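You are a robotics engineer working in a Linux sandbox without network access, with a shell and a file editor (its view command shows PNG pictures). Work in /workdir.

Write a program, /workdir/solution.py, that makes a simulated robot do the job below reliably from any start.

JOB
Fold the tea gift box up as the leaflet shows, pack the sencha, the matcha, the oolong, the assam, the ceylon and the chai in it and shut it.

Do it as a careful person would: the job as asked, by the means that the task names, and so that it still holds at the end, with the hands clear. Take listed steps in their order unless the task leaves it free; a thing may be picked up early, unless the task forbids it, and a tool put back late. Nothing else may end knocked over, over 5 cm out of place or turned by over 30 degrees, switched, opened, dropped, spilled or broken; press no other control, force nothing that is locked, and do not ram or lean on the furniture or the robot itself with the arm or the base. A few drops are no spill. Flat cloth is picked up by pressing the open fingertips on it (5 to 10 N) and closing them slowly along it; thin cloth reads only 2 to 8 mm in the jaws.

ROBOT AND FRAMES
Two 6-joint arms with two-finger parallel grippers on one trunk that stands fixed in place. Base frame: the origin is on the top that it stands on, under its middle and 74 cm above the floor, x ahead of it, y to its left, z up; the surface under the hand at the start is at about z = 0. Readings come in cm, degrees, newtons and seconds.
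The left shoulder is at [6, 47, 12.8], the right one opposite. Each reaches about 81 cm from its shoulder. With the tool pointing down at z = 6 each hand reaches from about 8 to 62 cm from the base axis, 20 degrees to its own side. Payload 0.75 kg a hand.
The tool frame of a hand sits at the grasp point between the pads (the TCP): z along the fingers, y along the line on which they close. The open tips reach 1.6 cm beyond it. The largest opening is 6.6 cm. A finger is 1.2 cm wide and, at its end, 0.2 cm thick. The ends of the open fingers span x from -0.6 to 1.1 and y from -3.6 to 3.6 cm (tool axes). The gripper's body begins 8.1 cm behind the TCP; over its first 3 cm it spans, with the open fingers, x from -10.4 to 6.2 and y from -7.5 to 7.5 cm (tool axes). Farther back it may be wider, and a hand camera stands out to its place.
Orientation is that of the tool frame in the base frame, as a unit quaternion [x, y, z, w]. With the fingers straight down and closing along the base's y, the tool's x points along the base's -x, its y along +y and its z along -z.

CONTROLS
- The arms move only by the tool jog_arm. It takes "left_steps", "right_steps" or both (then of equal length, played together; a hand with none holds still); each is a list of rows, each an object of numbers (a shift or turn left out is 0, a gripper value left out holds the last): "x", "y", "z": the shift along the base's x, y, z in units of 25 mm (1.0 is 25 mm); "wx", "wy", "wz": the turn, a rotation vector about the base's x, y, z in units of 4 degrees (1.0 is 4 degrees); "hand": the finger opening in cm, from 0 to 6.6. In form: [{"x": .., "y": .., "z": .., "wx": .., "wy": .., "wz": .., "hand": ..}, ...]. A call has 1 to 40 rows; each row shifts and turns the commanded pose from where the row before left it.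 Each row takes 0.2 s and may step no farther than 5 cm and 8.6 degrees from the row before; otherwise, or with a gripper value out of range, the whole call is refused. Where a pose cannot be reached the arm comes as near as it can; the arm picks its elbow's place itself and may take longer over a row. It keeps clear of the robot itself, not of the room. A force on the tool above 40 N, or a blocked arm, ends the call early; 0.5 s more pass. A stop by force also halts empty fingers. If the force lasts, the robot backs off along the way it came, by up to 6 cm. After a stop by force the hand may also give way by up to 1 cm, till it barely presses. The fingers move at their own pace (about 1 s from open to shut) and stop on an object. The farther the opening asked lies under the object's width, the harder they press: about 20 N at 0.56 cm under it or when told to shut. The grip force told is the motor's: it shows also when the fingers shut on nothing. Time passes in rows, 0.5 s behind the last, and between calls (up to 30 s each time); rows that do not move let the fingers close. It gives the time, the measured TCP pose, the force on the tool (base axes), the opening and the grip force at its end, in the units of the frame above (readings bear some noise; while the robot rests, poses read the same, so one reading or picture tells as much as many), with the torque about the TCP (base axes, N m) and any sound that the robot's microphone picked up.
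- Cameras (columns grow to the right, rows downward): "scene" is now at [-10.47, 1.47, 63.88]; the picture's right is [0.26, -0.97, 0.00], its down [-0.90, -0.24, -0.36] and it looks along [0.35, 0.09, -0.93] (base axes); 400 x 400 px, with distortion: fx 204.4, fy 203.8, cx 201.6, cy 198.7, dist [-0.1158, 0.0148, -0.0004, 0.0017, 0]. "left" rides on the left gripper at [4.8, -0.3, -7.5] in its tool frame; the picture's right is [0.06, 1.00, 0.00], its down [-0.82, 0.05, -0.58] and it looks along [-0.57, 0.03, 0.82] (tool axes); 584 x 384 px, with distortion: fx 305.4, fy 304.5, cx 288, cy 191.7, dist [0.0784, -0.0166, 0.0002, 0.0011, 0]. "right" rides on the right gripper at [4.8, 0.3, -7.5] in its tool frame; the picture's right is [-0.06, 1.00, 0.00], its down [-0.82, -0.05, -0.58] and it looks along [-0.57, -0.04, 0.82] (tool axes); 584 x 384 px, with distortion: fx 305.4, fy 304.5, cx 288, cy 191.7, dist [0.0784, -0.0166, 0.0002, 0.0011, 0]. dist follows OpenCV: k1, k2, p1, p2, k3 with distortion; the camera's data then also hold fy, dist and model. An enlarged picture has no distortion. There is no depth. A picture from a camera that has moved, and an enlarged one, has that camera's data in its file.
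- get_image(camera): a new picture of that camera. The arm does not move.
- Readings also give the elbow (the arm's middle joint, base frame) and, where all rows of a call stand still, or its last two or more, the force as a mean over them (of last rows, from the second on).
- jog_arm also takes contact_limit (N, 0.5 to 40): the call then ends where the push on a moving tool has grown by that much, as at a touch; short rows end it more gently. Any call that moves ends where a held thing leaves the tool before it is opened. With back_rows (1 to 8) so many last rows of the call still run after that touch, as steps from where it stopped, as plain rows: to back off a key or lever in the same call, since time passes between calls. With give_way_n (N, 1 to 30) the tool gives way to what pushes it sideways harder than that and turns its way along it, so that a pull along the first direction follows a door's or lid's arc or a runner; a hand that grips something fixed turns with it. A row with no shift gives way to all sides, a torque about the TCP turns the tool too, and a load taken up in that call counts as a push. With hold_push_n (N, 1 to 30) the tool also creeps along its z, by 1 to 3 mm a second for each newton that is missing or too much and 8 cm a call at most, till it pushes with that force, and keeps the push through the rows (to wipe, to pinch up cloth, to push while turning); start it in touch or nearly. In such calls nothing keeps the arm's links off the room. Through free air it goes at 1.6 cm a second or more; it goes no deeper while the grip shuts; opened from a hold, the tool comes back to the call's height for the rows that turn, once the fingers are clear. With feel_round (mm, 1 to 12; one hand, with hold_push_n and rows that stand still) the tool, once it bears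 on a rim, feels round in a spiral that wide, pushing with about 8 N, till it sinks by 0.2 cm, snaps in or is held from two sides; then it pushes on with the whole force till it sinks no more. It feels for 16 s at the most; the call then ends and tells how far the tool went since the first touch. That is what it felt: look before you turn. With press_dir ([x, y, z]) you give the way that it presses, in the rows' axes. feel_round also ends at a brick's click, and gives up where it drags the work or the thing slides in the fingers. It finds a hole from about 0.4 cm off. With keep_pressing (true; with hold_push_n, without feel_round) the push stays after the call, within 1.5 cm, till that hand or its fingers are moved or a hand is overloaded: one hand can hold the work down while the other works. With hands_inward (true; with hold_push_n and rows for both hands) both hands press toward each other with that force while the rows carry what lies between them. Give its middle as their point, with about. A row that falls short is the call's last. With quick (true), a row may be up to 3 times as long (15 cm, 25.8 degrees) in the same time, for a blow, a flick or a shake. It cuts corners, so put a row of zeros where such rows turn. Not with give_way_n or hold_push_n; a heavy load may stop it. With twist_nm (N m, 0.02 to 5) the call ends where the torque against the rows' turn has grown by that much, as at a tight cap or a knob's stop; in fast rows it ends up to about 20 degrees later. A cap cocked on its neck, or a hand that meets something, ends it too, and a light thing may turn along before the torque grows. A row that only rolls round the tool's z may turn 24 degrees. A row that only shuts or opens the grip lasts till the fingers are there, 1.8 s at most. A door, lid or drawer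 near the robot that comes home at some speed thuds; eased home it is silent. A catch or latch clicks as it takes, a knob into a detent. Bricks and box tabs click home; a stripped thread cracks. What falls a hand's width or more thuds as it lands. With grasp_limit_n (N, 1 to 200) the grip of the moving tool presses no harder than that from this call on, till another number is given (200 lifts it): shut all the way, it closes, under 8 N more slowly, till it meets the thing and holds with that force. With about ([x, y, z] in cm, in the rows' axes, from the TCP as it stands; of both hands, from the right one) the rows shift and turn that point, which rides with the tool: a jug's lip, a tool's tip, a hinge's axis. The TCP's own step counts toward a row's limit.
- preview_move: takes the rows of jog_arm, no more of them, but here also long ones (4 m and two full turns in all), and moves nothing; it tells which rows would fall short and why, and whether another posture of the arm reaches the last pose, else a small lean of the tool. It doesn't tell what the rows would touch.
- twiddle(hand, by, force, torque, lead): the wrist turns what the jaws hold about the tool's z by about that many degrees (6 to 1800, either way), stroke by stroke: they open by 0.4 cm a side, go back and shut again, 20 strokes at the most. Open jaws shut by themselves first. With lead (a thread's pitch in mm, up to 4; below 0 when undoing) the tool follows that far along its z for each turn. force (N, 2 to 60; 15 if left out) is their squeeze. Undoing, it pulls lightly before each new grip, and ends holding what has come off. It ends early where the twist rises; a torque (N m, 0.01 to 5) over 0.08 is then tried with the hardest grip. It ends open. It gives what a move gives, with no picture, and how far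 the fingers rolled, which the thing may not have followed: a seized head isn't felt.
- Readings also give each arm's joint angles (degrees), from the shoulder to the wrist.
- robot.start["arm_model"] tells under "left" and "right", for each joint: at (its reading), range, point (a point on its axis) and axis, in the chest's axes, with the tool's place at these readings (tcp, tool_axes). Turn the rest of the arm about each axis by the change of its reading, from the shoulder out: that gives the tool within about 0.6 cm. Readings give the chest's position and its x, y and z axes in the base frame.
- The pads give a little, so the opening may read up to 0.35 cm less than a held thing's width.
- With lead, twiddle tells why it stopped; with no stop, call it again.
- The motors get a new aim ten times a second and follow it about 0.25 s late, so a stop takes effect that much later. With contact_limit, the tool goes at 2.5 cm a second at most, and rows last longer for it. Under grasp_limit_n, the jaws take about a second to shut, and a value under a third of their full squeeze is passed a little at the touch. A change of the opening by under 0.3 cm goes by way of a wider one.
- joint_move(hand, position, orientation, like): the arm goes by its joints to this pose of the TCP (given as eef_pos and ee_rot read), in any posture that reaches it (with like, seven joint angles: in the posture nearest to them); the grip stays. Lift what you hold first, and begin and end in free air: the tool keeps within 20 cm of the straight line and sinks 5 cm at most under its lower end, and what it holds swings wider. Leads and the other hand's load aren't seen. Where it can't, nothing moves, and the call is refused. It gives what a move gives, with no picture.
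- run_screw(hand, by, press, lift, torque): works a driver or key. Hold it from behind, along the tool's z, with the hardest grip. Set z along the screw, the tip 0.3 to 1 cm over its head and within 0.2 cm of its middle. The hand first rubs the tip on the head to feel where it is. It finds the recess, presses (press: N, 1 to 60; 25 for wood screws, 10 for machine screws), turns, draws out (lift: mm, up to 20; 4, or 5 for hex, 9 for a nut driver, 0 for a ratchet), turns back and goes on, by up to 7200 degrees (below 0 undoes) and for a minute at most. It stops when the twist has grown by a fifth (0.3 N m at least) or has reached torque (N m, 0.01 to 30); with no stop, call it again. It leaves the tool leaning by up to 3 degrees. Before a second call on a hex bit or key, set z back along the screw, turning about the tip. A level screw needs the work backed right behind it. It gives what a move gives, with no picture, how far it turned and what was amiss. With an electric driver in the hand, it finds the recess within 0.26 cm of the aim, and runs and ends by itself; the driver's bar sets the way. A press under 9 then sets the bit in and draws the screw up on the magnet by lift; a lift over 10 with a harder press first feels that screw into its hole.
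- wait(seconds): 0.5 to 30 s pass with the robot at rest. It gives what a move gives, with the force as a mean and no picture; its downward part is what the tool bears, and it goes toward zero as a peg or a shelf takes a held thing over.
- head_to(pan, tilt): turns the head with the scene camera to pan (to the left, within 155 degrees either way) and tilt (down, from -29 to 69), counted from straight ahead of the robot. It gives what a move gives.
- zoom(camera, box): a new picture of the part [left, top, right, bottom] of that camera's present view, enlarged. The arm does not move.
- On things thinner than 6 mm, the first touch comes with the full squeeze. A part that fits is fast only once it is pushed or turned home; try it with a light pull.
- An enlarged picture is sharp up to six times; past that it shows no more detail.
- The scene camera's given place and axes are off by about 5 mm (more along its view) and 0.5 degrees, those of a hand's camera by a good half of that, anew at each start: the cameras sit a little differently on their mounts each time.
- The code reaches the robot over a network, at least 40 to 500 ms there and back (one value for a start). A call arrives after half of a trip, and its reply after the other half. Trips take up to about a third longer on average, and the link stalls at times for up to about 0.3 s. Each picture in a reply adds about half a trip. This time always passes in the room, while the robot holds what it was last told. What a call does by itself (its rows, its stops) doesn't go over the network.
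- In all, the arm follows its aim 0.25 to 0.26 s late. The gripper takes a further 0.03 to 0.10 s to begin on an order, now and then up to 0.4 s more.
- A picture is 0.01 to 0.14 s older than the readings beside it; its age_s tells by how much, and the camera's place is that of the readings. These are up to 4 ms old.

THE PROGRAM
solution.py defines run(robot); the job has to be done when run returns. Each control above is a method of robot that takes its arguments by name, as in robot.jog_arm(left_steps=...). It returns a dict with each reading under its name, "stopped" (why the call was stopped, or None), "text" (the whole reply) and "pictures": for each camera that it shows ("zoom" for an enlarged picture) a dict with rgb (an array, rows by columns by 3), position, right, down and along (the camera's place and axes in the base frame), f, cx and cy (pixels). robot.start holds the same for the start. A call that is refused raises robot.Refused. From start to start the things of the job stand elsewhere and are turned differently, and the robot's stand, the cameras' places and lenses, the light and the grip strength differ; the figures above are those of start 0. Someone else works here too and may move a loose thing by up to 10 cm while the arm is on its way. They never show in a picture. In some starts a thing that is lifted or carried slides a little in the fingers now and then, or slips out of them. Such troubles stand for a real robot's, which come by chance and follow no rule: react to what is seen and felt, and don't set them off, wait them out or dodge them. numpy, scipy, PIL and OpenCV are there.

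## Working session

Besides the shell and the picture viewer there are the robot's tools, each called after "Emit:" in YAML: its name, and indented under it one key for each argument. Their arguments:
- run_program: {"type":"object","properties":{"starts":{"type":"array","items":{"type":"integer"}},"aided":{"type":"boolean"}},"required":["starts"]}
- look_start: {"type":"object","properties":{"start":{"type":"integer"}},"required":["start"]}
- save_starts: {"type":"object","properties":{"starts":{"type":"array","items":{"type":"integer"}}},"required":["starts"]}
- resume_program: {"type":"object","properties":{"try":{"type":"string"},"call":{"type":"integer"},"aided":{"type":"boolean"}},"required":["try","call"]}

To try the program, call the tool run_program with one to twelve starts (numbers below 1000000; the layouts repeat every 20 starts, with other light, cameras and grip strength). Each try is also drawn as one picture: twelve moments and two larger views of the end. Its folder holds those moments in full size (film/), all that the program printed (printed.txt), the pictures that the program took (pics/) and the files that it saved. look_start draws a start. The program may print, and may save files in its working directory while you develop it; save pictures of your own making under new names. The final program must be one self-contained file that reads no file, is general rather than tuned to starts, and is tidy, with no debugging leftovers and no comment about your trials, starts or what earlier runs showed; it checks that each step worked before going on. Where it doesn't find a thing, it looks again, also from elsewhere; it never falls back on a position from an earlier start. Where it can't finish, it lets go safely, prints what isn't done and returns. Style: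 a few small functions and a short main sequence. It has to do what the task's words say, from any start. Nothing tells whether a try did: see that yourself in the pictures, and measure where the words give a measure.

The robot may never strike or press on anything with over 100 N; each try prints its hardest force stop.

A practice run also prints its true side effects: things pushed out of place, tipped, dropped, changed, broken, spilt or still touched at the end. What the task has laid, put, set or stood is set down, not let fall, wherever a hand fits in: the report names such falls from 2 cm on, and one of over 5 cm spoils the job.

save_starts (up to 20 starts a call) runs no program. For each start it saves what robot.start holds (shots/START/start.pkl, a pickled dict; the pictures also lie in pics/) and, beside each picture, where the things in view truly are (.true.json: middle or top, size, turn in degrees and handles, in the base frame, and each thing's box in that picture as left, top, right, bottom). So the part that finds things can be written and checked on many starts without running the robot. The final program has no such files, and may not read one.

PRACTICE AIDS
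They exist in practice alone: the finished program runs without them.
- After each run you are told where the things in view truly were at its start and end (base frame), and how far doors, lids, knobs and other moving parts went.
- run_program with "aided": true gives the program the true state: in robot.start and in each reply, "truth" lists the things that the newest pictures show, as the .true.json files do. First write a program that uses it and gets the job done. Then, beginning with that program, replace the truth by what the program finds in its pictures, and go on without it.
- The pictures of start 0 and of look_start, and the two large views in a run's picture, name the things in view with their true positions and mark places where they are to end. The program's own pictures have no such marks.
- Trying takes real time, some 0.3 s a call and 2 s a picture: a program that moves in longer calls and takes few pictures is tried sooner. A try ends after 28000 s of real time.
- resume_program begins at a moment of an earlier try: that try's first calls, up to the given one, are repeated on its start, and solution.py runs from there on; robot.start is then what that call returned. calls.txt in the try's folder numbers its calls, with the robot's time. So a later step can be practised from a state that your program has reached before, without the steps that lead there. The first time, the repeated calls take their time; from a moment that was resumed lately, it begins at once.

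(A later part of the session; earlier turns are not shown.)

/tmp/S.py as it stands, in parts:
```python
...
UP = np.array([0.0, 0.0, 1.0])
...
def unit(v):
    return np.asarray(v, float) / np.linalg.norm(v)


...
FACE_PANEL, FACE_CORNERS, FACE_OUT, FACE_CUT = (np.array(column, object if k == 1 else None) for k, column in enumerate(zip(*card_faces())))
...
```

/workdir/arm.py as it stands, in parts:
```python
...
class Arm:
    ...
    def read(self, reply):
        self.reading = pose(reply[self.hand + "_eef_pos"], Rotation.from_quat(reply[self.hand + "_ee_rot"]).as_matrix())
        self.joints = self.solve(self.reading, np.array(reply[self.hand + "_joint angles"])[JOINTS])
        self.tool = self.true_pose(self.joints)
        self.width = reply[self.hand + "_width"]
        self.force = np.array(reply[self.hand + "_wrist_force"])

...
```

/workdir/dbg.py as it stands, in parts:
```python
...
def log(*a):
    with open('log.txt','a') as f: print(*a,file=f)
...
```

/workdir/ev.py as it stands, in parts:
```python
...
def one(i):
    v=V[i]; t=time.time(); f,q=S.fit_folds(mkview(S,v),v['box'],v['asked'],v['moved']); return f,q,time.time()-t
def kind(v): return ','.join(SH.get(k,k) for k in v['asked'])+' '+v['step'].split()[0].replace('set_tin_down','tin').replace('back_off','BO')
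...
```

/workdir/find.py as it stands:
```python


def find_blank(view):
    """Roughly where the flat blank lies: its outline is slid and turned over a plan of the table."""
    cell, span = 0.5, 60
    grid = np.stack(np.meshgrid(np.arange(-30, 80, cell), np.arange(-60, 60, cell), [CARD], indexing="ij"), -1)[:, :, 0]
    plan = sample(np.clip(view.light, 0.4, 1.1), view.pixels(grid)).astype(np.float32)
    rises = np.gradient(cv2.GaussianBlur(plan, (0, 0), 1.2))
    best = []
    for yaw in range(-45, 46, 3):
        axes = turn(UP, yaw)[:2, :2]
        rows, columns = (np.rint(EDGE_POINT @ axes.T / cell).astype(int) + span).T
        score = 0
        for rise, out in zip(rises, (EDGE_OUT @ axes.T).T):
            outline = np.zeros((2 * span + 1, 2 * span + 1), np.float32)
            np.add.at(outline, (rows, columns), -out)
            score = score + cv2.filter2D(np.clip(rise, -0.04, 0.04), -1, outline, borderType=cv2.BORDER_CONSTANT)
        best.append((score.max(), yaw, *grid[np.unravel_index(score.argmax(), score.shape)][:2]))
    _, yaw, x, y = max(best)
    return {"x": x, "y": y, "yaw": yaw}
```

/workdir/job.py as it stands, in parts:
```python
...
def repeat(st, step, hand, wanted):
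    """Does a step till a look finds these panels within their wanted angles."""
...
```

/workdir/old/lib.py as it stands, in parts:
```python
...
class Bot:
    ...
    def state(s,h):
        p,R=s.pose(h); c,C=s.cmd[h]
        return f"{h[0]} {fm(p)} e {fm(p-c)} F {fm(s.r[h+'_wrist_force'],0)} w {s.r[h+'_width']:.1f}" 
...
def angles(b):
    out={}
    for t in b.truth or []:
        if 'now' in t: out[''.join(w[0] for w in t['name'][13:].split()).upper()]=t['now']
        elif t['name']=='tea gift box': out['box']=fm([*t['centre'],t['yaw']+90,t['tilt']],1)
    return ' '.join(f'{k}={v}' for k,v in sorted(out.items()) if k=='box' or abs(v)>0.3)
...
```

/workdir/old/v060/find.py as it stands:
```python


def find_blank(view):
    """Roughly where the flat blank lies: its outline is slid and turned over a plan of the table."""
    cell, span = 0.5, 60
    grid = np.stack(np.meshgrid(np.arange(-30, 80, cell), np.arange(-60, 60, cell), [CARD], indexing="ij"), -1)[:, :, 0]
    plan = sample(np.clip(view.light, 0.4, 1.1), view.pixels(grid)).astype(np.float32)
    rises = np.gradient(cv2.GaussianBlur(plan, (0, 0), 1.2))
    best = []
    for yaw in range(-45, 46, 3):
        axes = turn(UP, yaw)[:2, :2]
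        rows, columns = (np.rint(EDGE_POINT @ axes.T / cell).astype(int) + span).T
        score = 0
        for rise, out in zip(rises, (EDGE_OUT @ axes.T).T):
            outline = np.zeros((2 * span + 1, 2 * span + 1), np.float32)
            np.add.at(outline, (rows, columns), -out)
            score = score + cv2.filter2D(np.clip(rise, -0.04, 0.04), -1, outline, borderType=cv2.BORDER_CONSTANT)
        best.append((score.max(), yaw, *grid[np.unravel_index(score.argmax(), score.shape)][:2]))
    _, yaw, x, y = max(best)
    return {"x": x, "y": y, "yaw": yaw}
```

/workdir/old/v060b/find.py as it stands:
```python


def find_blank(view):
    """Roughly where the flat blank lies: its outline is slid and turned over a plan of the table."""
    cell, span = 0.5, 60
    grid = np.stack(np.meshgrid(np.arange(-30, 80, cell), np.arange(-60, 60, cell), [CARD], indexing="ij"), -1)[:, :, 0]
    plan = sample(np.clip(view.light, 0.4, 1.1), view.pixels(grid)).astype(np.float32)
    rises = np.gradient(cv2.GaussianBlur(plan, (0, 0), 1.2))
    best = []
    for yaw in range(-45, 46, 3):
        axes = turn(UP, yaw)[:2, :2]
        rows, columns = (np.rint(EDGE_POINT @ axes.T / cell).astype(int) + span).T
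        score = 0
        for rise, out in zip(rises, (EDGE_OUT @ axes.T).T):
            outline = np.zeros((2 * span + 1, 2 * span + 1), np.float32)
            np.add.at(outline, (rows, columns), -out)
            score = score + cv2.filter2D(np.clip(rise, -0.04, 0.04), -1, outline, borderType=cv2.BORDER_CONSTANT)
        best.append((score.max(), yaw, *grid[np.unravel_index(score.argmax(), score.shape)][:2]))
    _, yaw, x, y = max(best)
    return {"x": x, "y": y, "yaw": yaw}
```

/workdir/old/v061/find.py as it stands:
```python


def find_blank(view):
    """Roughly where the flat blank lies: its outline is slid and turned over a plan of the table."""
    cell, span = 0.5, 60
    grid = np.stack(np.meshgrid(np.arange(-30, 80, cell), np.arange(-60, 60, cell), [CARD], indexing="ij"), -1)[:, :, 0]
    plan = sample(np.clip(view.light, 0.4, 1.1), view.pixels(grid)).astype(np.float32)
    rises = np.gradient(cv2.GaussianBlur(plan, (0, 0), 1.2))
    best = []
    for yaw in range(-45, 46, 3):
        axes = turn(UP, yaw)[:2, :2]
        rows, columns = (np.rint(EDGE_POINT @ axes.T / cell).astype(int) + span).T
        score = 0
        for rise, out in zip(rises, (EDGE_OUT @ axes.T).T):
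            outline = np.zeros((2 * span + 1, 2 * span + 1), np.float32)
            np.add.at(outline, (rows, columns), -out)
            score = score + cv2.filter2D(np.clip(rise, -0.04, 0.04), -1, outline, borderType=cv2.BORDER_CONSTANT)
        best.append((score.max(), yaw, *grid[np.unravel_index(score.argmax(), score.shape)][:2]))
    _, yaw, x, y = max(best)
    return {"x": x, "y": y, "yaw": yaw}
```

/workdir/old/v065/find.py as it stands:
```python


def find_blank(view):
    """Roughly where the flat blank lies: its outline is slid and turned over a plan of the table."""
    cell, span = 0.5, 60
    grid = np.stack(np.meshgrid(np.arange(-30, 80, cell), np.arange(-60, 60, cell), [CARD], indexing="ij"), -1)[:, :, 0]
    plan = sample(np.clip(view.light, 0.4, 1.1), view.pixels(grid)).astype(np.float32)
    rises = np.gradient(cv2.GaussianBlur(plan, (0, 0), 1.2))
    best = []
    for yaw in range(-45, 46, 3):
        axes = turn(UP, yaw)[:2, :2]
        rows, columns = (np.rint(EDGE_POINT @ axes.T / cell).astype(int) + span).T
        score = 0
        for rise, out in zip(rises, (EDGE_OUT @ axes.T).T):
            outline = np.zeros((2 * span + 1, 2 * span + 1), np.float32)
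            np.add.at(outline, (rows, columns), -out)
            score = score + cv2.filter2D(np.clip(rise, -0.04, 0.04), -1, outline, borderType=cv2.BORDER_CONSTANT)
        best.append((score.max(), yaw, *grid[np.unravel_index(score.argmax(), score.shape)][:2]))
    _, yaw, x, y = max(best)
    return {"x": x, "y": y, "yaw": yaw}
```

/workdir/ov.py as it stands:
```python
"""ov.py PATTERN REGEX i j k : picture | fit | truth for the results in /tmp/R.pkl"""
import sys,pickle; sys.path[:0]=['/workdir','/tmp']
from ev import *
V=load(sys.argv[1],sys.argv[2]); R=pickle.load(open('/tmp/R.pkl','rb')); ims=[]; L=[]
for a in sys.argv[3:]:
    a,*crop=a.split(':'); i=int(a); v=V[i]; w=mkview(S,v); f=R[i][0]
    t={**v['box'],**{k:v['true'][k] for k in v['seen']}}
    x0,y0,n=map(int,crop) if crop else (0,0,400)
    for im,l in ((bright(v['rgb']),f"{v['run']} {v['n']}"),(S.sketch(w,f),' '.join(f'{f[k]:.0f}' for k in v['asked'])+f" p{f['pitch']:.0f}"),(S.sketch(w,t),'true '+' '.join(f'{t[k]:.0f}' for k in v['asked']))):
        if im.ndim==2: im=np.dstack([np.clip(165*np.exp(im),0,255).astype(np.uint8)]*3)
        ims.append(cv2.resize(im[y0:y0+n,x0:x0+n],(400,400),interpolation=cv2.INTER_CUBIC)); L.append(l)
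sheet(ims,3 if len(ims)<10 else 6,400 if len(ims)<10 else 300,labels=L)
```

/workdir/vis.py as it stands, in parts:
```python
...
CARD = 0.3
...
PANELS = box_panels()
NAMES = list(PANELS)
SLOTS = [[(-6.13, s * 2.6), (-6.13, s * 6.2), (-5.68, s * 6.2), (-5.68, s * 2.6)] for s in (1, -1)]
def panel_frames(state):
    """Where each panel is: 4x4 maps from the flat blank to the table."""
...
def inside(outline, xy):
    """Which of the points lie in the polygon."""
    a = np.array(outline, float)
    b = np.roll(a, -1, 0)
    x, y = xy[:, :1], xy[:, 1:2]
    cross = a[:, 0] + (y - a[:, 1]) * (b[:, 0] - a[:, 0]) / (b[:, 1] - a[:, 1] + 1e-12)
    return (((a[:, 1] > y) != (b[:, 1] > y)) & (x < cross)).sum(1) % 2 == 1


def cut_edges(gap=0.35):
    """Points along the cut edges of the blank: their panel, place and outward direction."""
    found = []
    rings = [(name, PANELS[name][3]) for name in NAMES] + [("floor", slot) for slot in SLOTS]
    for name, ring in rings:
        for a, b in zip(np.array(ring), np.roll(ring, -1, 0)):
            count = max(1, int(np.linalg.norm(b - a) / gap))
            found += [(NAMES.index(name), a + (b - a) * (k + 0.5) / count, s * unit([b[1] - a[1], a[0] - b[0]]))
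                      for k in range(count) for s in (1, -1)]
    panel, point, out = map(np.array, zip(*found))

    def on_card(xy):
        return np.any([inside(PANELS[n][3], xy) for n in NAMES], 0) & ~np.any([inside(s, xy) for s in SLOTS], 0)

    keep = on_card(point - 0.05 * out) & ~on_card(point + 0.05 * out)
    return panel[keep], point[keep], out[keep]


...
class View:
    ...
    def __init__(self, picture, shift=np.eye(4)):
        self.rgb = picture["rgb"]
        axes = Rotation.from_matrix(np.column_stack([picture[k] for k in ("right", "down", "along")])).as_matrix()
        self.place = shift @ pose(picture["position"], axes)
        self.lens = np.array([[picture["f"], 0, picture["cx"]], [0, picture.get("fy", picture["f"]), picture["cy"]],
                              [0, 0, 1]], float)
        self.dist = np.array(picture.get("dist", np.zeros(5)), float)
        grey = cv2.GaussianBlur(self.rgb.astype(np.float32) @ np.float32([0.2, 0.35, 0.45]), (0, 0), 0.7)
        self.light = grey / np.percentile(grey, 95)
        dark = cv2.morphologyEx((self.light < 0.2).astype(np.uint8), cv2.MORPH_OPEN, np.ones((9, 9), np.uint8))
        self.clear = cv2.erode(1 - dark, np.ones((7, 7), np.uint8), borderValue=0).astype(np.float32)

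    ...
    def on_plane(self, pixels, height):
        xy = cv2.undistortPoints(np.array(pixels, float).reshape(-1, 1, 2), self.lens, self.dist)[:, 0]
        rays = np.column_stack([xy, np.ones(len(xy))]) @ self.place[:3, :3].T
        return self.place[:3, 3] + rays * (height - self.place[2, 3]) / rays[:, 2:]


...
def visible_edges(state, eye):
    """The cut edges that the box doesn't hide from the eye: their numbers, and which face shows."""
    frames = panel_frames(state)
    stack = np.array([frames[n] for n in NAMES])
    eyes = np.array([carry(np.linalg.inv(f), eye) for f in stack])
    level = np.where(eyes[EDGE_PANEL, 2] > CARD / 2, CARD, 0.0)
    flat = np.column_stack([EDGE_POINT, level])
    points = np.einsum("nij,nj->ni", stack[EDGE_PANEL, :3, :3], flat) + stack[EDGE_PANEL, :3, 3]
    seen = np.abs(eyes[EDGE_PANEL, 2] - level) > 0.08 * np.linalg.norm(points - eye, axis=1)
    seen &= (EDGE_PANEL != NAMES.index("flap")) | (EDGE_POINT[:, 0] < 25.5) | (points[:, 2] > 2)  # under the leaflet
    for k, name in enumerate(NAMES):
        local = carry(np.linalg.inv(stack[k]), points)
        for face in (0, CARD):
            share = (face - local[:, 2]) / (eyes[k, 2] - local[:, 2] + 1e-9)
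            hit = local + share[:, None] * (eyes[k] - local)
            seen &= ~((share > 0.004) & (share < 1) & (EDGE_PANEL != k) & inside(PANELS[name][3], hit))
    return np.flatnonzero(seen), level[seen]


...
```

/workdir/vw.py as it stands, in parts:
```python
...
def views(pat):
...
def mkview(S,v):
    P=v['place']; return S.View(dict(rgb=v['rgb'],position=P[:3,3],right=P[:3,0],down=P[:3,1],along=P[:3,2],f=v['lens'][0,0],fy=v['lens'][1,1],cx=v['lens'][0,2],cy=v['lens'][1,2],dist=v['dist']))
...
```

```bash
cd /workdir
cat > see.py <<'E'


# ---------------------------------------------------------------- seeing how the box is folded

CUT_TONE = -0.53  # a cut through the card is darker and browner than the table
FACE_TONES = (-0.25, 0, 0.2, 0.6, 1), (-0.28, -0.06, 0.1, 0.3, 0.4)  # a face's tone by how far it turns to the light
LIGHT = (0.25, 0, 1)
STEPS = {"x": 0.12, "y": 0.12, "yaw": 0.5, "back": 1, "lid": 1} | {}


def card_faces():
    """The faces of the panels as slabs of card: their panel, outward direction, whether they are cuts, and corners."""
    for k, name in enumerate(NAMES):
        ring = np.array(PANELS[name][3])
        for z in (0, CARD):
            yield k, UP * np.sign(z - CARD / 2), False, [(x, y, z) for x, y in ring]
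        for slot in SLOTS if name == "floor" else ():
            yield k, UP, True, [(x, y, CARD) for x, y in slot]
        for a, b in zip(ring, np.roll(ring, -1, 0)):
            for out in unit([b[1] - a[1], a[0] - b[0]]) * [[1], [-1]]:
                if not on_card([(a + b) / 2 + 0.05 * out]):
                    yield k, (*out, 0), True, [(*a, 0), (*b, 0), (*b, CARD), (*a, CARD)]


*FACES, FACE_CORNERS = zip(*card_faces())
FACE_PANEL, FACE_OUT, FACE_CUT = map(np.array, FACES)
FACE_START = np.cumsum([0, *map(len, FACE_CORNERS)])
CORNERS, CORNER_PANEL = np.vstack(FACE_CORNERS), np.repeat(FACE_PANEL, np.diff(FACE_START))


def far_to_near(frames, corners, eye):
    """An order in which the panels can be drawn over each other."""
    levels = np.einsum("pk,pck->pc", frames[:, :3, 2], np.vstack([corners, eye]) - frames[:, None, :3, 3]) - CARD / 2
    levels, first = levels[:, :-1] * np.sign(levels[:, -1:]), np.searchsorted(CORNER_PANEL, range(len(NAMES)))
    may_cover = (np.maximum.reduceat(levels, first, 1) < 0.33) | (np.minimum.reduceat(levels, first, 1) > -0.33).T
    waits_for = (may_cover & ~may_cover.T).astype(int)
    for _ in NAMES:
        panel = waits_for.sum(1).argmin()
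        waits_for[:, panel], waits_for[panel, panel] = 0, 99
        yield panel


def sketch(view, state):
    """The tones in which the box would show in the view."""
    frames, eye = np.array(list(panel_frames(state).values())), view.place[:3, 3]
    corners = np.einsum("nij,nj->ni", frames[CORNER_PANEL, :3, :3], CORNERS) + frames[CORNER_PANEL, :3, 3]
    out = np.einsum("nij,nj->ni", frames[FACE_PANEL, :3, :3], FACE_OUT)
    shown = ((eye - corners[FACE_START[:-1]]) * out).sum(1) > 0
    tones = 128 + 100 * np.where(FACE_CUT, CUT_TONE, np.interp(out @ LIGHT, *FACE_TONES))
    pixels = np.rint(32 * view.pixels(corners) + 8).astype(np.int32)  # in sixteenths, of an image of twice the size
    image = np.full(np.multiply(view.light.shape, 2), 128, np.uint8)
    for panel in far_to_near(frames, corners, eye):
        for k in np.flatnonzero(shown & (FACE_PANEL == panel)):
            cv2.fillPoly(image, [pixels[FACE_START[k]:FACE_START[k + 1]]], tones[k], shift=4)
    return cv2.resize(image, view.light.shape[::-1], interpolation=cv2.INTER_AREA).astype(np.float32) / 100


def edges_of(tones, blur):
    """An image's slopes along its columns and rows; no edge counts for more than one."""
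    tones = cv2.GaussianBlur(tones, (0, 0), blur)
    dx, dy = (cv2.Sobel(tones, -1, k, 1 - k, ksize=1) for k in (1, 0))
    return np.array([dx, dy]) / np.sqrt(dx * dx + dy * dy + 0.012)


def place_box(view, state, reach):
    """The state with the box slid (by up to `reach` cm) and turned to where its edges meet the picture's."""
    middle = np.array([state["x"], state["y"], 2])
    margin = int(np.linalg.norm(view.pixels(middle + (0, reach, 0)) - view.pixels(middle)) / 2)
    seen = [np.pad(e, margin) for e in edges_of(cv2.pyrDown(view.tones), 0.8) * cv2.pyrDown(view.clear)]
    found = []
    for yaw in state["yaw"] + np.arange(-3 * reach, 3 * reach, 1.5):
        drawn = edges_of(cv2.pyrDown(sketch(view, {**state, "yaw": yaw})), 0.95)
        _, match, _, at = cv2.minMaxLoc(sum(cv2.matchTemplate(s, d, cv2.TM_CCORR) for s, d in zip(seen, drawn)))
        found.append((match, *view.on_plane(view.pixels(middle) + 2 * np.subtract(at, margin), 2)[0, :2], yaw))
    return {**state, **dict(zip(("x", "y", "yaw"), max(found)[1:]))}


def fit_folds(view, expected, panels):
    """Draws the box with these panels at all angles. Gives the best drawing's merit, the share of its edges
    that the picture has too, and its state."""
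    seen = edges_of(view.tones, 0.7)

    def rated(state):
        drawn = edges_of(sketch(view, state), 1.0) * view.clear
        met, shown = np.vdot(drawn, seen), np.vdot(drawn, drawn) + 1
        surprise = sum(np.log1p(((state[name] - expected[name]) / 7) ** 2) for name in panels)
        return met - 0.4 * shown - 10 * surprise, met / shown, state

    def scan(best, key, values):
        return max([best] + [rated({**best[2], key: value}) for value in values], key=lambda rating: rating[0])

    def refine(best, keys, size):
        for key in keys:
            best = scan(best, key, best[2][key] + size * STEPS.get(key, 2) * np.array([-3, -2, -1, 1, 2, 3]))
        return best

    best = refine(rated(expected), ("x", "y", "yaw"), 1)
    for name in sorted(panels, key=NAMES.index):
        best = scan(best, name, np.arange(-30 if "ear" in name else 0, 112, STEPS.get(name, 2)))
    for size in (1, 0.6, 0.3):
        best = refine(best, ("x", "y", "yaw", *panels), size)
    return best
E
sed -i 's/ | {}$//' see.py
python3 - <<'E'
s=open('vis.py').read()
s=s.replace('''def cut_edges(gap=0.35):''','''def on_card(xy):
    """Which of the points lie on the flat blank."""
    return np.any([inside(PANELS[n][3], xy) for n in NAMES], 0) & ~np.any([inside(slot, xy) for slot in SLOTS], 0)


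def cut_edges(gap=0.35):''')
s=s.replace('''
    def on_card(xy):
        return np.any([inside(PANELS[n][3], xy) for n in NAMES], 0) & ~np.any([inside(s, xy) for s in SLOTS], 0)

''','')
s=s.replace("    x, y = xy[:, :1], xy[:, 1:2]\n","    x, y = np.transpose(xy)[:2, :, None]\n")
s=s.replace('''        dark = cv2.morph''','''        red, green, blue = cv2.split(np.log(cv2.GaussianBlur(self.rgb.astype(np.float32), (0, 0), 0.7) + 6))
        self.tones = 0.3 * green + 1.6 * (blue - red)  # mostly the hue, which shadows hardly change
        dark = cv2.morph''')
open('vis.py','w').write(s)
s=open('ev.py').read()
s=s.replace("f,q=S.fit_folds(mkview(S,v),v['box'],v['asked'],v['moved']); return f,q,time.time()-t","""w=mkview(S,v); asked=[] if 'inner' in v['asked'] else v['asked']; box=dict(v['box'])
    if box['inner']>60: box.update(front=90,rim=90,inner=90)
    alts=[{}]+([dict(back=84,lid=48,flap=55),dict(back=45,lid=48,flap=55),dict(back=15,lid=0,flap=75)] if 'shut' in v['step'] else [])
    m,q,f=max((S.fit_folds(w,S.place_box(w,{**box,**a},4),asked) for a in alts),key=lambda r:r[0]); return f,q,time.time()-t""")
open('ev.py','w').write(s)
E
export OMP_NUM_THREADS=1 OPENBLAS_NUM_THREADS=1;  MB=60 python3 ev.py '06[137]_start*' '^(?!back tin|LS fold|RS fold|LBE lift|LBE,LS|RS,RFE|.*BO)' 1
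python3 - <<'E'
import glob,re
from vw import *
for d in sorted(glob.glob('runs/06[013]_start*')):
    V=[v for v in views(d[5:]) if 'asked' in v]
    for v in V:
        e=np.hypot(v['box']['x']-v['true']['x'],v['box']['y']-v['true']['y']); y=abs(v['box']['yaw']-v['true']['yaw'])
        if e>1.6 or y>6: print(v['run'],v['n'],v['step'],round(e,1),round(y))
E
```

```text
LS,LBE lift_ear          n23 q0.56-0.69 x -0.04±0.05 y -0.02±0.06 yaw -0.0±0.3 LS -2.0±0.9 LBE -0.3±1.1
LS,LFE,LBE fold_side     n23 q0.64-0.74 x -0.04±0.05 y -0.03±0.05 yaw -0.0±0.3 LS -0.1±0.3 [LFE -23/-15/-12/-11/-9] LBE 0.5±0.5
 seesaw                  n23 q0.55-0.74 x -0.04±0.08 y -0.13±0.05 yaw -0.0±0.4
RS seesaw                n46 q0.54-0.76 x -0.02±0.05 y -0.08±0.07 yaw -0.0±0.3 RS -2.0±1.8
RFE,RS fold_front_ear    n23 q0.71-0.80 x -0.07±0.06 y -0.05±0.07 yaw 0.1±0.4 [RFE 77/78/79/81/86] [RS 78/81/81/82/83]
LS,LFE fold_front_ear    n21 q0.48-0.77 x -0.05±0.06 y -0.04±0.07 yaw 0.2±0.4 [LS 77/80/81/82/83] [LFE -18/-14/-11/-10/-7]
LFE,LS fold_front_ear    n21 q0.68-0.79 x -0.03±0.06 y -0.07±0.08 yaw 0.3±0.4 [LFE 81/81/81/82/82] [LS 80/82/82/83/85]
front,rim raise_front    n17 q0.39-0.71 x -0.01±0.07 y -0.09±0.08 yaw 0.2±0.3 [front 38/43/44/44/48] [rim 35/37/38/39/40]
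front,rim roll_front     n21 q0.44-0.71 x 0.01±0.21 y -0.01±0.08 yaw -0.2±0.4 front 1.2±3.0 rim 0.1±3.6 [rim 38/38/39/39/39]
 lock_front              n21 q0.58-0.74 x 0.08±0.07 y 0.07±0.10 yaw -0.3±0.3
front,rim,inner lock_front n21 q0.63-0.79 x -0.01±0.06 y -0.06±0.07 yaw 0.0±0.4 front 0.7±0.0 [front 90/90/90/90/90] rim 1.9±0.9 inner -1.1±0.9 [inner 90/90/90/90/90]
RBE sweep_back_ear       n24 q0.70-0.82 x -0.03±0.05 y -0.07±0.06 yaw -0.1±0.3 [RBE 65/91/92/93/93]
LBE sweep_back_ear       n21 q0.71-0.80 x -0.05±0.06 y -0.04±0.06 yaw -0.0±0.4 LBE -0.8±0.6
back,lid raise_back      n23 q0.62-0.78 x 0.00±0.06 y -0.05±0.06 yaw 0.1±0.5 back -0.8±5.5 [back 35/37/37/38/39] lid -0.1±7.8
flap,back fold_flap      n20 q0.53-0.82 x -0.04±0.07 y -0.02±0.07 yaw -0.2±0.4 flap 1.3±0.0 [flap 60/64/72/76/79] back -0.5±2.0
RW,back fold_wing        n20 q0.66-0.79 x -0.00±0.07 y -0.01±0.08 yaw 0.0±0.5 RW 3.0±1.1 back 0.1±0.9
LW,back fold_wing        n21 q0.46-0.79 x 0.04±0.14 y -0.01±0.09 yaw -0.1±0.6 LW 0.1±1.2 back -0.8±2.6 [back -0/-0/-0/-0/-0]
back fold_wing           n20 q0.46-0.77 x 0.05±0.17 y -0.01±0.09 yaw 0.1±0.6 back -0.7±2.7 [back -1/-1/-1/-1/-1]
back pick_tin            n8 q0.59-0.69 x -0.05±0.07 y -0.06±0.03 yaw 0.3±0.4 back -1.1±0.9 [back 17/17/17/17/17]
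lid,back,flap shut_lid   n46 q0.50-0.73 x 0.04±0.06 y -0.06±0.08 yaw 0.1±0.5 lid -2.4±25.8 [lid 49/52/56/58/58] back -4.3±4.0 [back 4/38/42/46/50] flap 17.0±25.3 [flap 55/55/55/55/55]
  BAD 9 061_start1 102 front,rim roll_front q0.48 x=13.5/14.0 rim=46.1/37.4 pitch 0
  BAD 17 061_start1 169 LW,back fold_wing q0.46 x=13.0/12.5 pitch 0
  BAD 18 061_start1 171 back fold_wing q0.46 x=13.2/12.5 pitch 0
  BAD 30 061_start10 118 front,rim roll_front q0.65 front=40.0/51.0 pitch 0
  BAD 40 061_start10 290 lid,back,flap shut_lid q0.72 lid=-0.4/49.4 flap=75.0/24.1 pitch 0
  BAD 41 061_start10 308 lid,back,flap shut_lid q0.73 lid=2.2/51.0 flap=75.0/27.0 pitch 0
  BAD 42 061_start10 326 lid,back,flap shut_lid q0.72 lid=-4.2/51.0 flap=75.0/27.2 pitch 0
  BAD 63 061_start12 273 lid,back,flap shut_lid q0.64 flap=55.0/23.5 pitch 0
  BAD 64 061_start12 291 lid,back,flap shut_lid q0.67 lid=1.0/50.9 flap=75.0/26.5 pitch 0
  BAD 65 061_start12 308 lid,back,flap shut_lid q0.66 lid=1.0/50.9 flap=75.0/26.6 pitch 0
  BAD 105 061_start16 269 lid,back,flap shut_lid q0.60 lid=-1.1/48.9 flap=75.0/26.8 pitch 0
  BAD 106 061_start16 286 lid,back,flap shut_lid q0.60 lid=38.6/50.5 flap=46.2/29.2 pitch 0
  BAD 107 061_start16 304 lid,back,flap shut_lid q0.62 flap=89.4/30.2 pitch 0
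  BAD 126 061_start18 269 lid,back,flap shut_lid q0.63 lid=-0.6/49.6 flap=75.0/25.4 pitch 0
  BAD 127 061_start18 287 lid,back,flap shut_lid q0.63 lid=19.0/51.2 flap=55.0/28.1 pitch 0
  BAD 128 061_start18 303 lid,back,flap shut_lid q0.63 lid=18.2/51.2 flap=55.0/28.2 pitch 0
  BAD 148 061_start3 273 lid,back,flap shut_lid q0.60 flap=55.0/24.7 pitch 0
  BAD 149 061_start3 291 lid,back,flap shut_lid q0.61 flap=55.0/27.9 pitch 0
  BAD 195 061_start5 275 lid,back,flap shut_lid q0.62 lid=-0.1/49.0 flap=75.0/26.9 pitch 0
  BAD 196 061_start5 292 lid,back,flap shut_lid q0.59 flap=82.0/29.5 pitch 0
  BAD 197 061_start5 308 lid,back,flap shut_lid q0.60 flap=88.6/30.0 pitch 0
  BAD 226 061_start8 268 lid,back,flap shut_lid q0.61 lid=0.0/49.4 flap=75.0/25.5 pitch 0
  BAD 227 061_start8 285 lid,back,flap shut_lid q0.60 lid=1.3/51.0 flap=75.0/28.6 pitch 0
  BAD 228 061_start8 301 lid,back,flap shut_lid q0.60 lid=2.3/51.0 flap=75.0/29.0 pitch 0
  BAD 268 063_start1 267 lid,back,flap shut_lid q0.60 lid=-2.5/46.6 flap=75.0/61.8 pitch 0
  BAD 269 063_start1 287 lid,back,flap shut_lid q0.59 flap=104.0/61.8 pitch 0
  BAD 303 063_start13 94 front,rim roll_front q0.44 x=14.4/15.1 pitch 0
  BAD 308 063_start13 134 back,lid raise_back q0.62 back=22.0/-0.1 lid=0.0/37.4 pitch 0
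  BAD 331 063_start14 300 lid,back,flap shut_lid q0.65 flap=67.4/57.0 pitch 0
  BAD 350 063_start17 160 LW,back fold_wing q0.58 back=5.7/14.6 pitch 0
  BAD 351 063_start17 162 back fold_wing q0.57 back=5.1/14.6 pitch 0
  BAD 352 063_start17 272 lid,back,flap shut_lid q0.66 lid=19.7/-2.4 back=2.4/12.4 flap=55.0/77.5 pitch 0
  BAD 395 063_start2 290 lid,back,flap shut_lid q0.57 flap=110.6/61.0 pitch 0
  BAD 415 063_start4 285 lid,back,flap shut_lid q0.58 lid=42.6/-1.4 pitch 0
  BAD 416 063_start4 305 lid,back,flap shut_lid q0.57 lid=8.4/0.1 pitch 0
  BAD 417 063_start4 325 lid,back,flap shut_lid q0.64 lid=0.0/48.7 flap=75.0/35.8 pitch 0
  BAD 437 063_start6 277 lid,back,flap shut_lid q0.59 lid=-0.1/45.6 flap=75.0/62.1 pitch 0
  BAD 439 063_start6 317 lid,back,flap shut_lid q0.59 flap=45.8/62.1 pitch 0
  BAD 460 063_start9 296 lid,back,flap shut_lid q0.60 flap=68.0/59.3 pitch 0
  BAD 461 063_start9 316 lid,back,flap shut_lid q0.62 flap=32.2/59.3 pitch 0
  BAD 462 063_start9 336 lid,back,flap shut_lid q0.62 flap=51.2/59.3 pitch 0
bad 41 of 463 time 0.9960037379748878
060_start0 23 lift_ear left 1.7 11
060_start0 84 raise_front left 2.1 2
060_start0 100 back_off 8.9 5
060_start11 86 raise_front left 1.8 1
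060_start11 273 shut_lid right 0.9 7
060_start13 84 raise_front left 2.2 2
060_start13 99 back_off 24.4 41
060_start13 103 back_off 8.2 69
060_start17 108 back_off 2.2 2
060_start19 23 lift_ear left 1.6 9
060_start19 36 back_off 3.0 4
060_start19 93 back_off 19.5 17
060_start19 98 back_off 3.3 20
060_start2 53 back_off 2.2 4
060_start2 118 raise_front left 2.0 0
060_start2 286 shut_lid right 3.0 6
060_start2 301 shut_lid right 3.8 20
060_start4 23 lift_ear left 1.7 10
060_start4 36 back_off 2.5 5
060_start4 92 back_off 19.8 18
060_start4 97 back_off 3.3 20
060_start9 87 back_off 19.6 9
060_start9 93 back_off 8.2 49
061_start1 30 lift_ear left 1.3 8
061_start1 185 set_tin_down left 3.1 2
061_start10 24 lift_ear left 0.9 6
061_start10 290 shut_lid right 1.0 8
061_start12 273 shut_lid right 0.9 7
061_start14 25 lift_ear left 1.5 10
061_start16 269 shut_lid right 1.1 7
061_start18 269 shut_lid right 0.9 7
061_start3 25 lift_ear left 1.1 7
061_start4 25 lift_ear left 1.7 11
061_start5 25 lift_ear left 1.4 8
061_start5 275 shut_lid right 1.2 8
061_start6 25 lift_ear left 1.3 7
061_start7 24 lift_ear left 1.3 8
061_start8 268 shut_lid right 1.0 8
063_start0 25 lift_ear left 1.8 11
063_start0 274 shut_lid right 1.1 10
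063_start11 286 shut_lid right 0.6 7
063_start14 25 lift_ear left 1.6 11
063_start17 24 lift_ear left 1.0 7
063_start17 272 shut_lid right 4.1 1
063_start19 25 lift_ear left 1.5 9
063_start19 148 fold_flap left 2.0 6
063_start19 278 shut_lid right 1.4 13
063_start2 270 shut_lid right 0.9 7
063_start4 25 lift_ear left 1.6 10
063_start4 325 shut_lid right 0.2 10
063_start6 25 lift_ear left 1.5 9
063_start6 277 shut_lid right 1.1 10
063_start9 25 lift_ear left 1.1 6
```

```bash
cd /workdir; ls; wc -l *.py; cat mk.sh
```

```text
__pycache__
arm.py
base.py
cal.pkl
dbg.py
e1.py
e2.py
e3.py
e4.py
ev.py
fake.py
find.py
finger.pkl
job.py
lab.py
log.txt
mk.sh
mont.py
old
ov.py
pics
runs
sec.py
see.py
shots
solution.py
start0
summ.py
tins.py
tools.py
vis.py
vw.py
   284 arm.py
    51 base.py
   131 dbg.py
    17 e1.py
     2 e2.py
    18 e3.py
     4 e4.py
    44 ev.py
    82 fake.py
    21 find.py
   640 job.py
    21 lab.py
    16 mont.py
    12 ov.py
    10 sec.py
   102 see.py
  1391 solution.py
    16 summ.py
    42 tins.py
    31 tools.py
   223 vis.py
    20 vw.py
  3178 total
#!/bin/bash
# mk.sh [-r RUN CALL] 'python statements for main(st)' : build a dev solution.py (optionally with a resumed state)
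cd /workdir
if [ "$1" = "-r" ]; then R=$2; C=$3; shift 3; fi
cat base.py vis.py find.py tins.py arm.py job.py dbg.py > solution.py
if [ -f "$1" ]; then cat "$1" >> solution.py; else printf 'def main(st):\n    %s\n' "$1" >> solution.py; fi
if [ -n "$R" ]; then python3 - <<PY >> solution.py
import pickle,base64,glob
d=pickle.load(open(sorted(glob.glob('/workdir/runs/$R*/snaps.pkl'),key=len)[0],'rb'))
print('STATE=',repr(($C,base64.b64encode(d[$C]).decode())))
PY
fi
python3 -m py_compile solution.py
```

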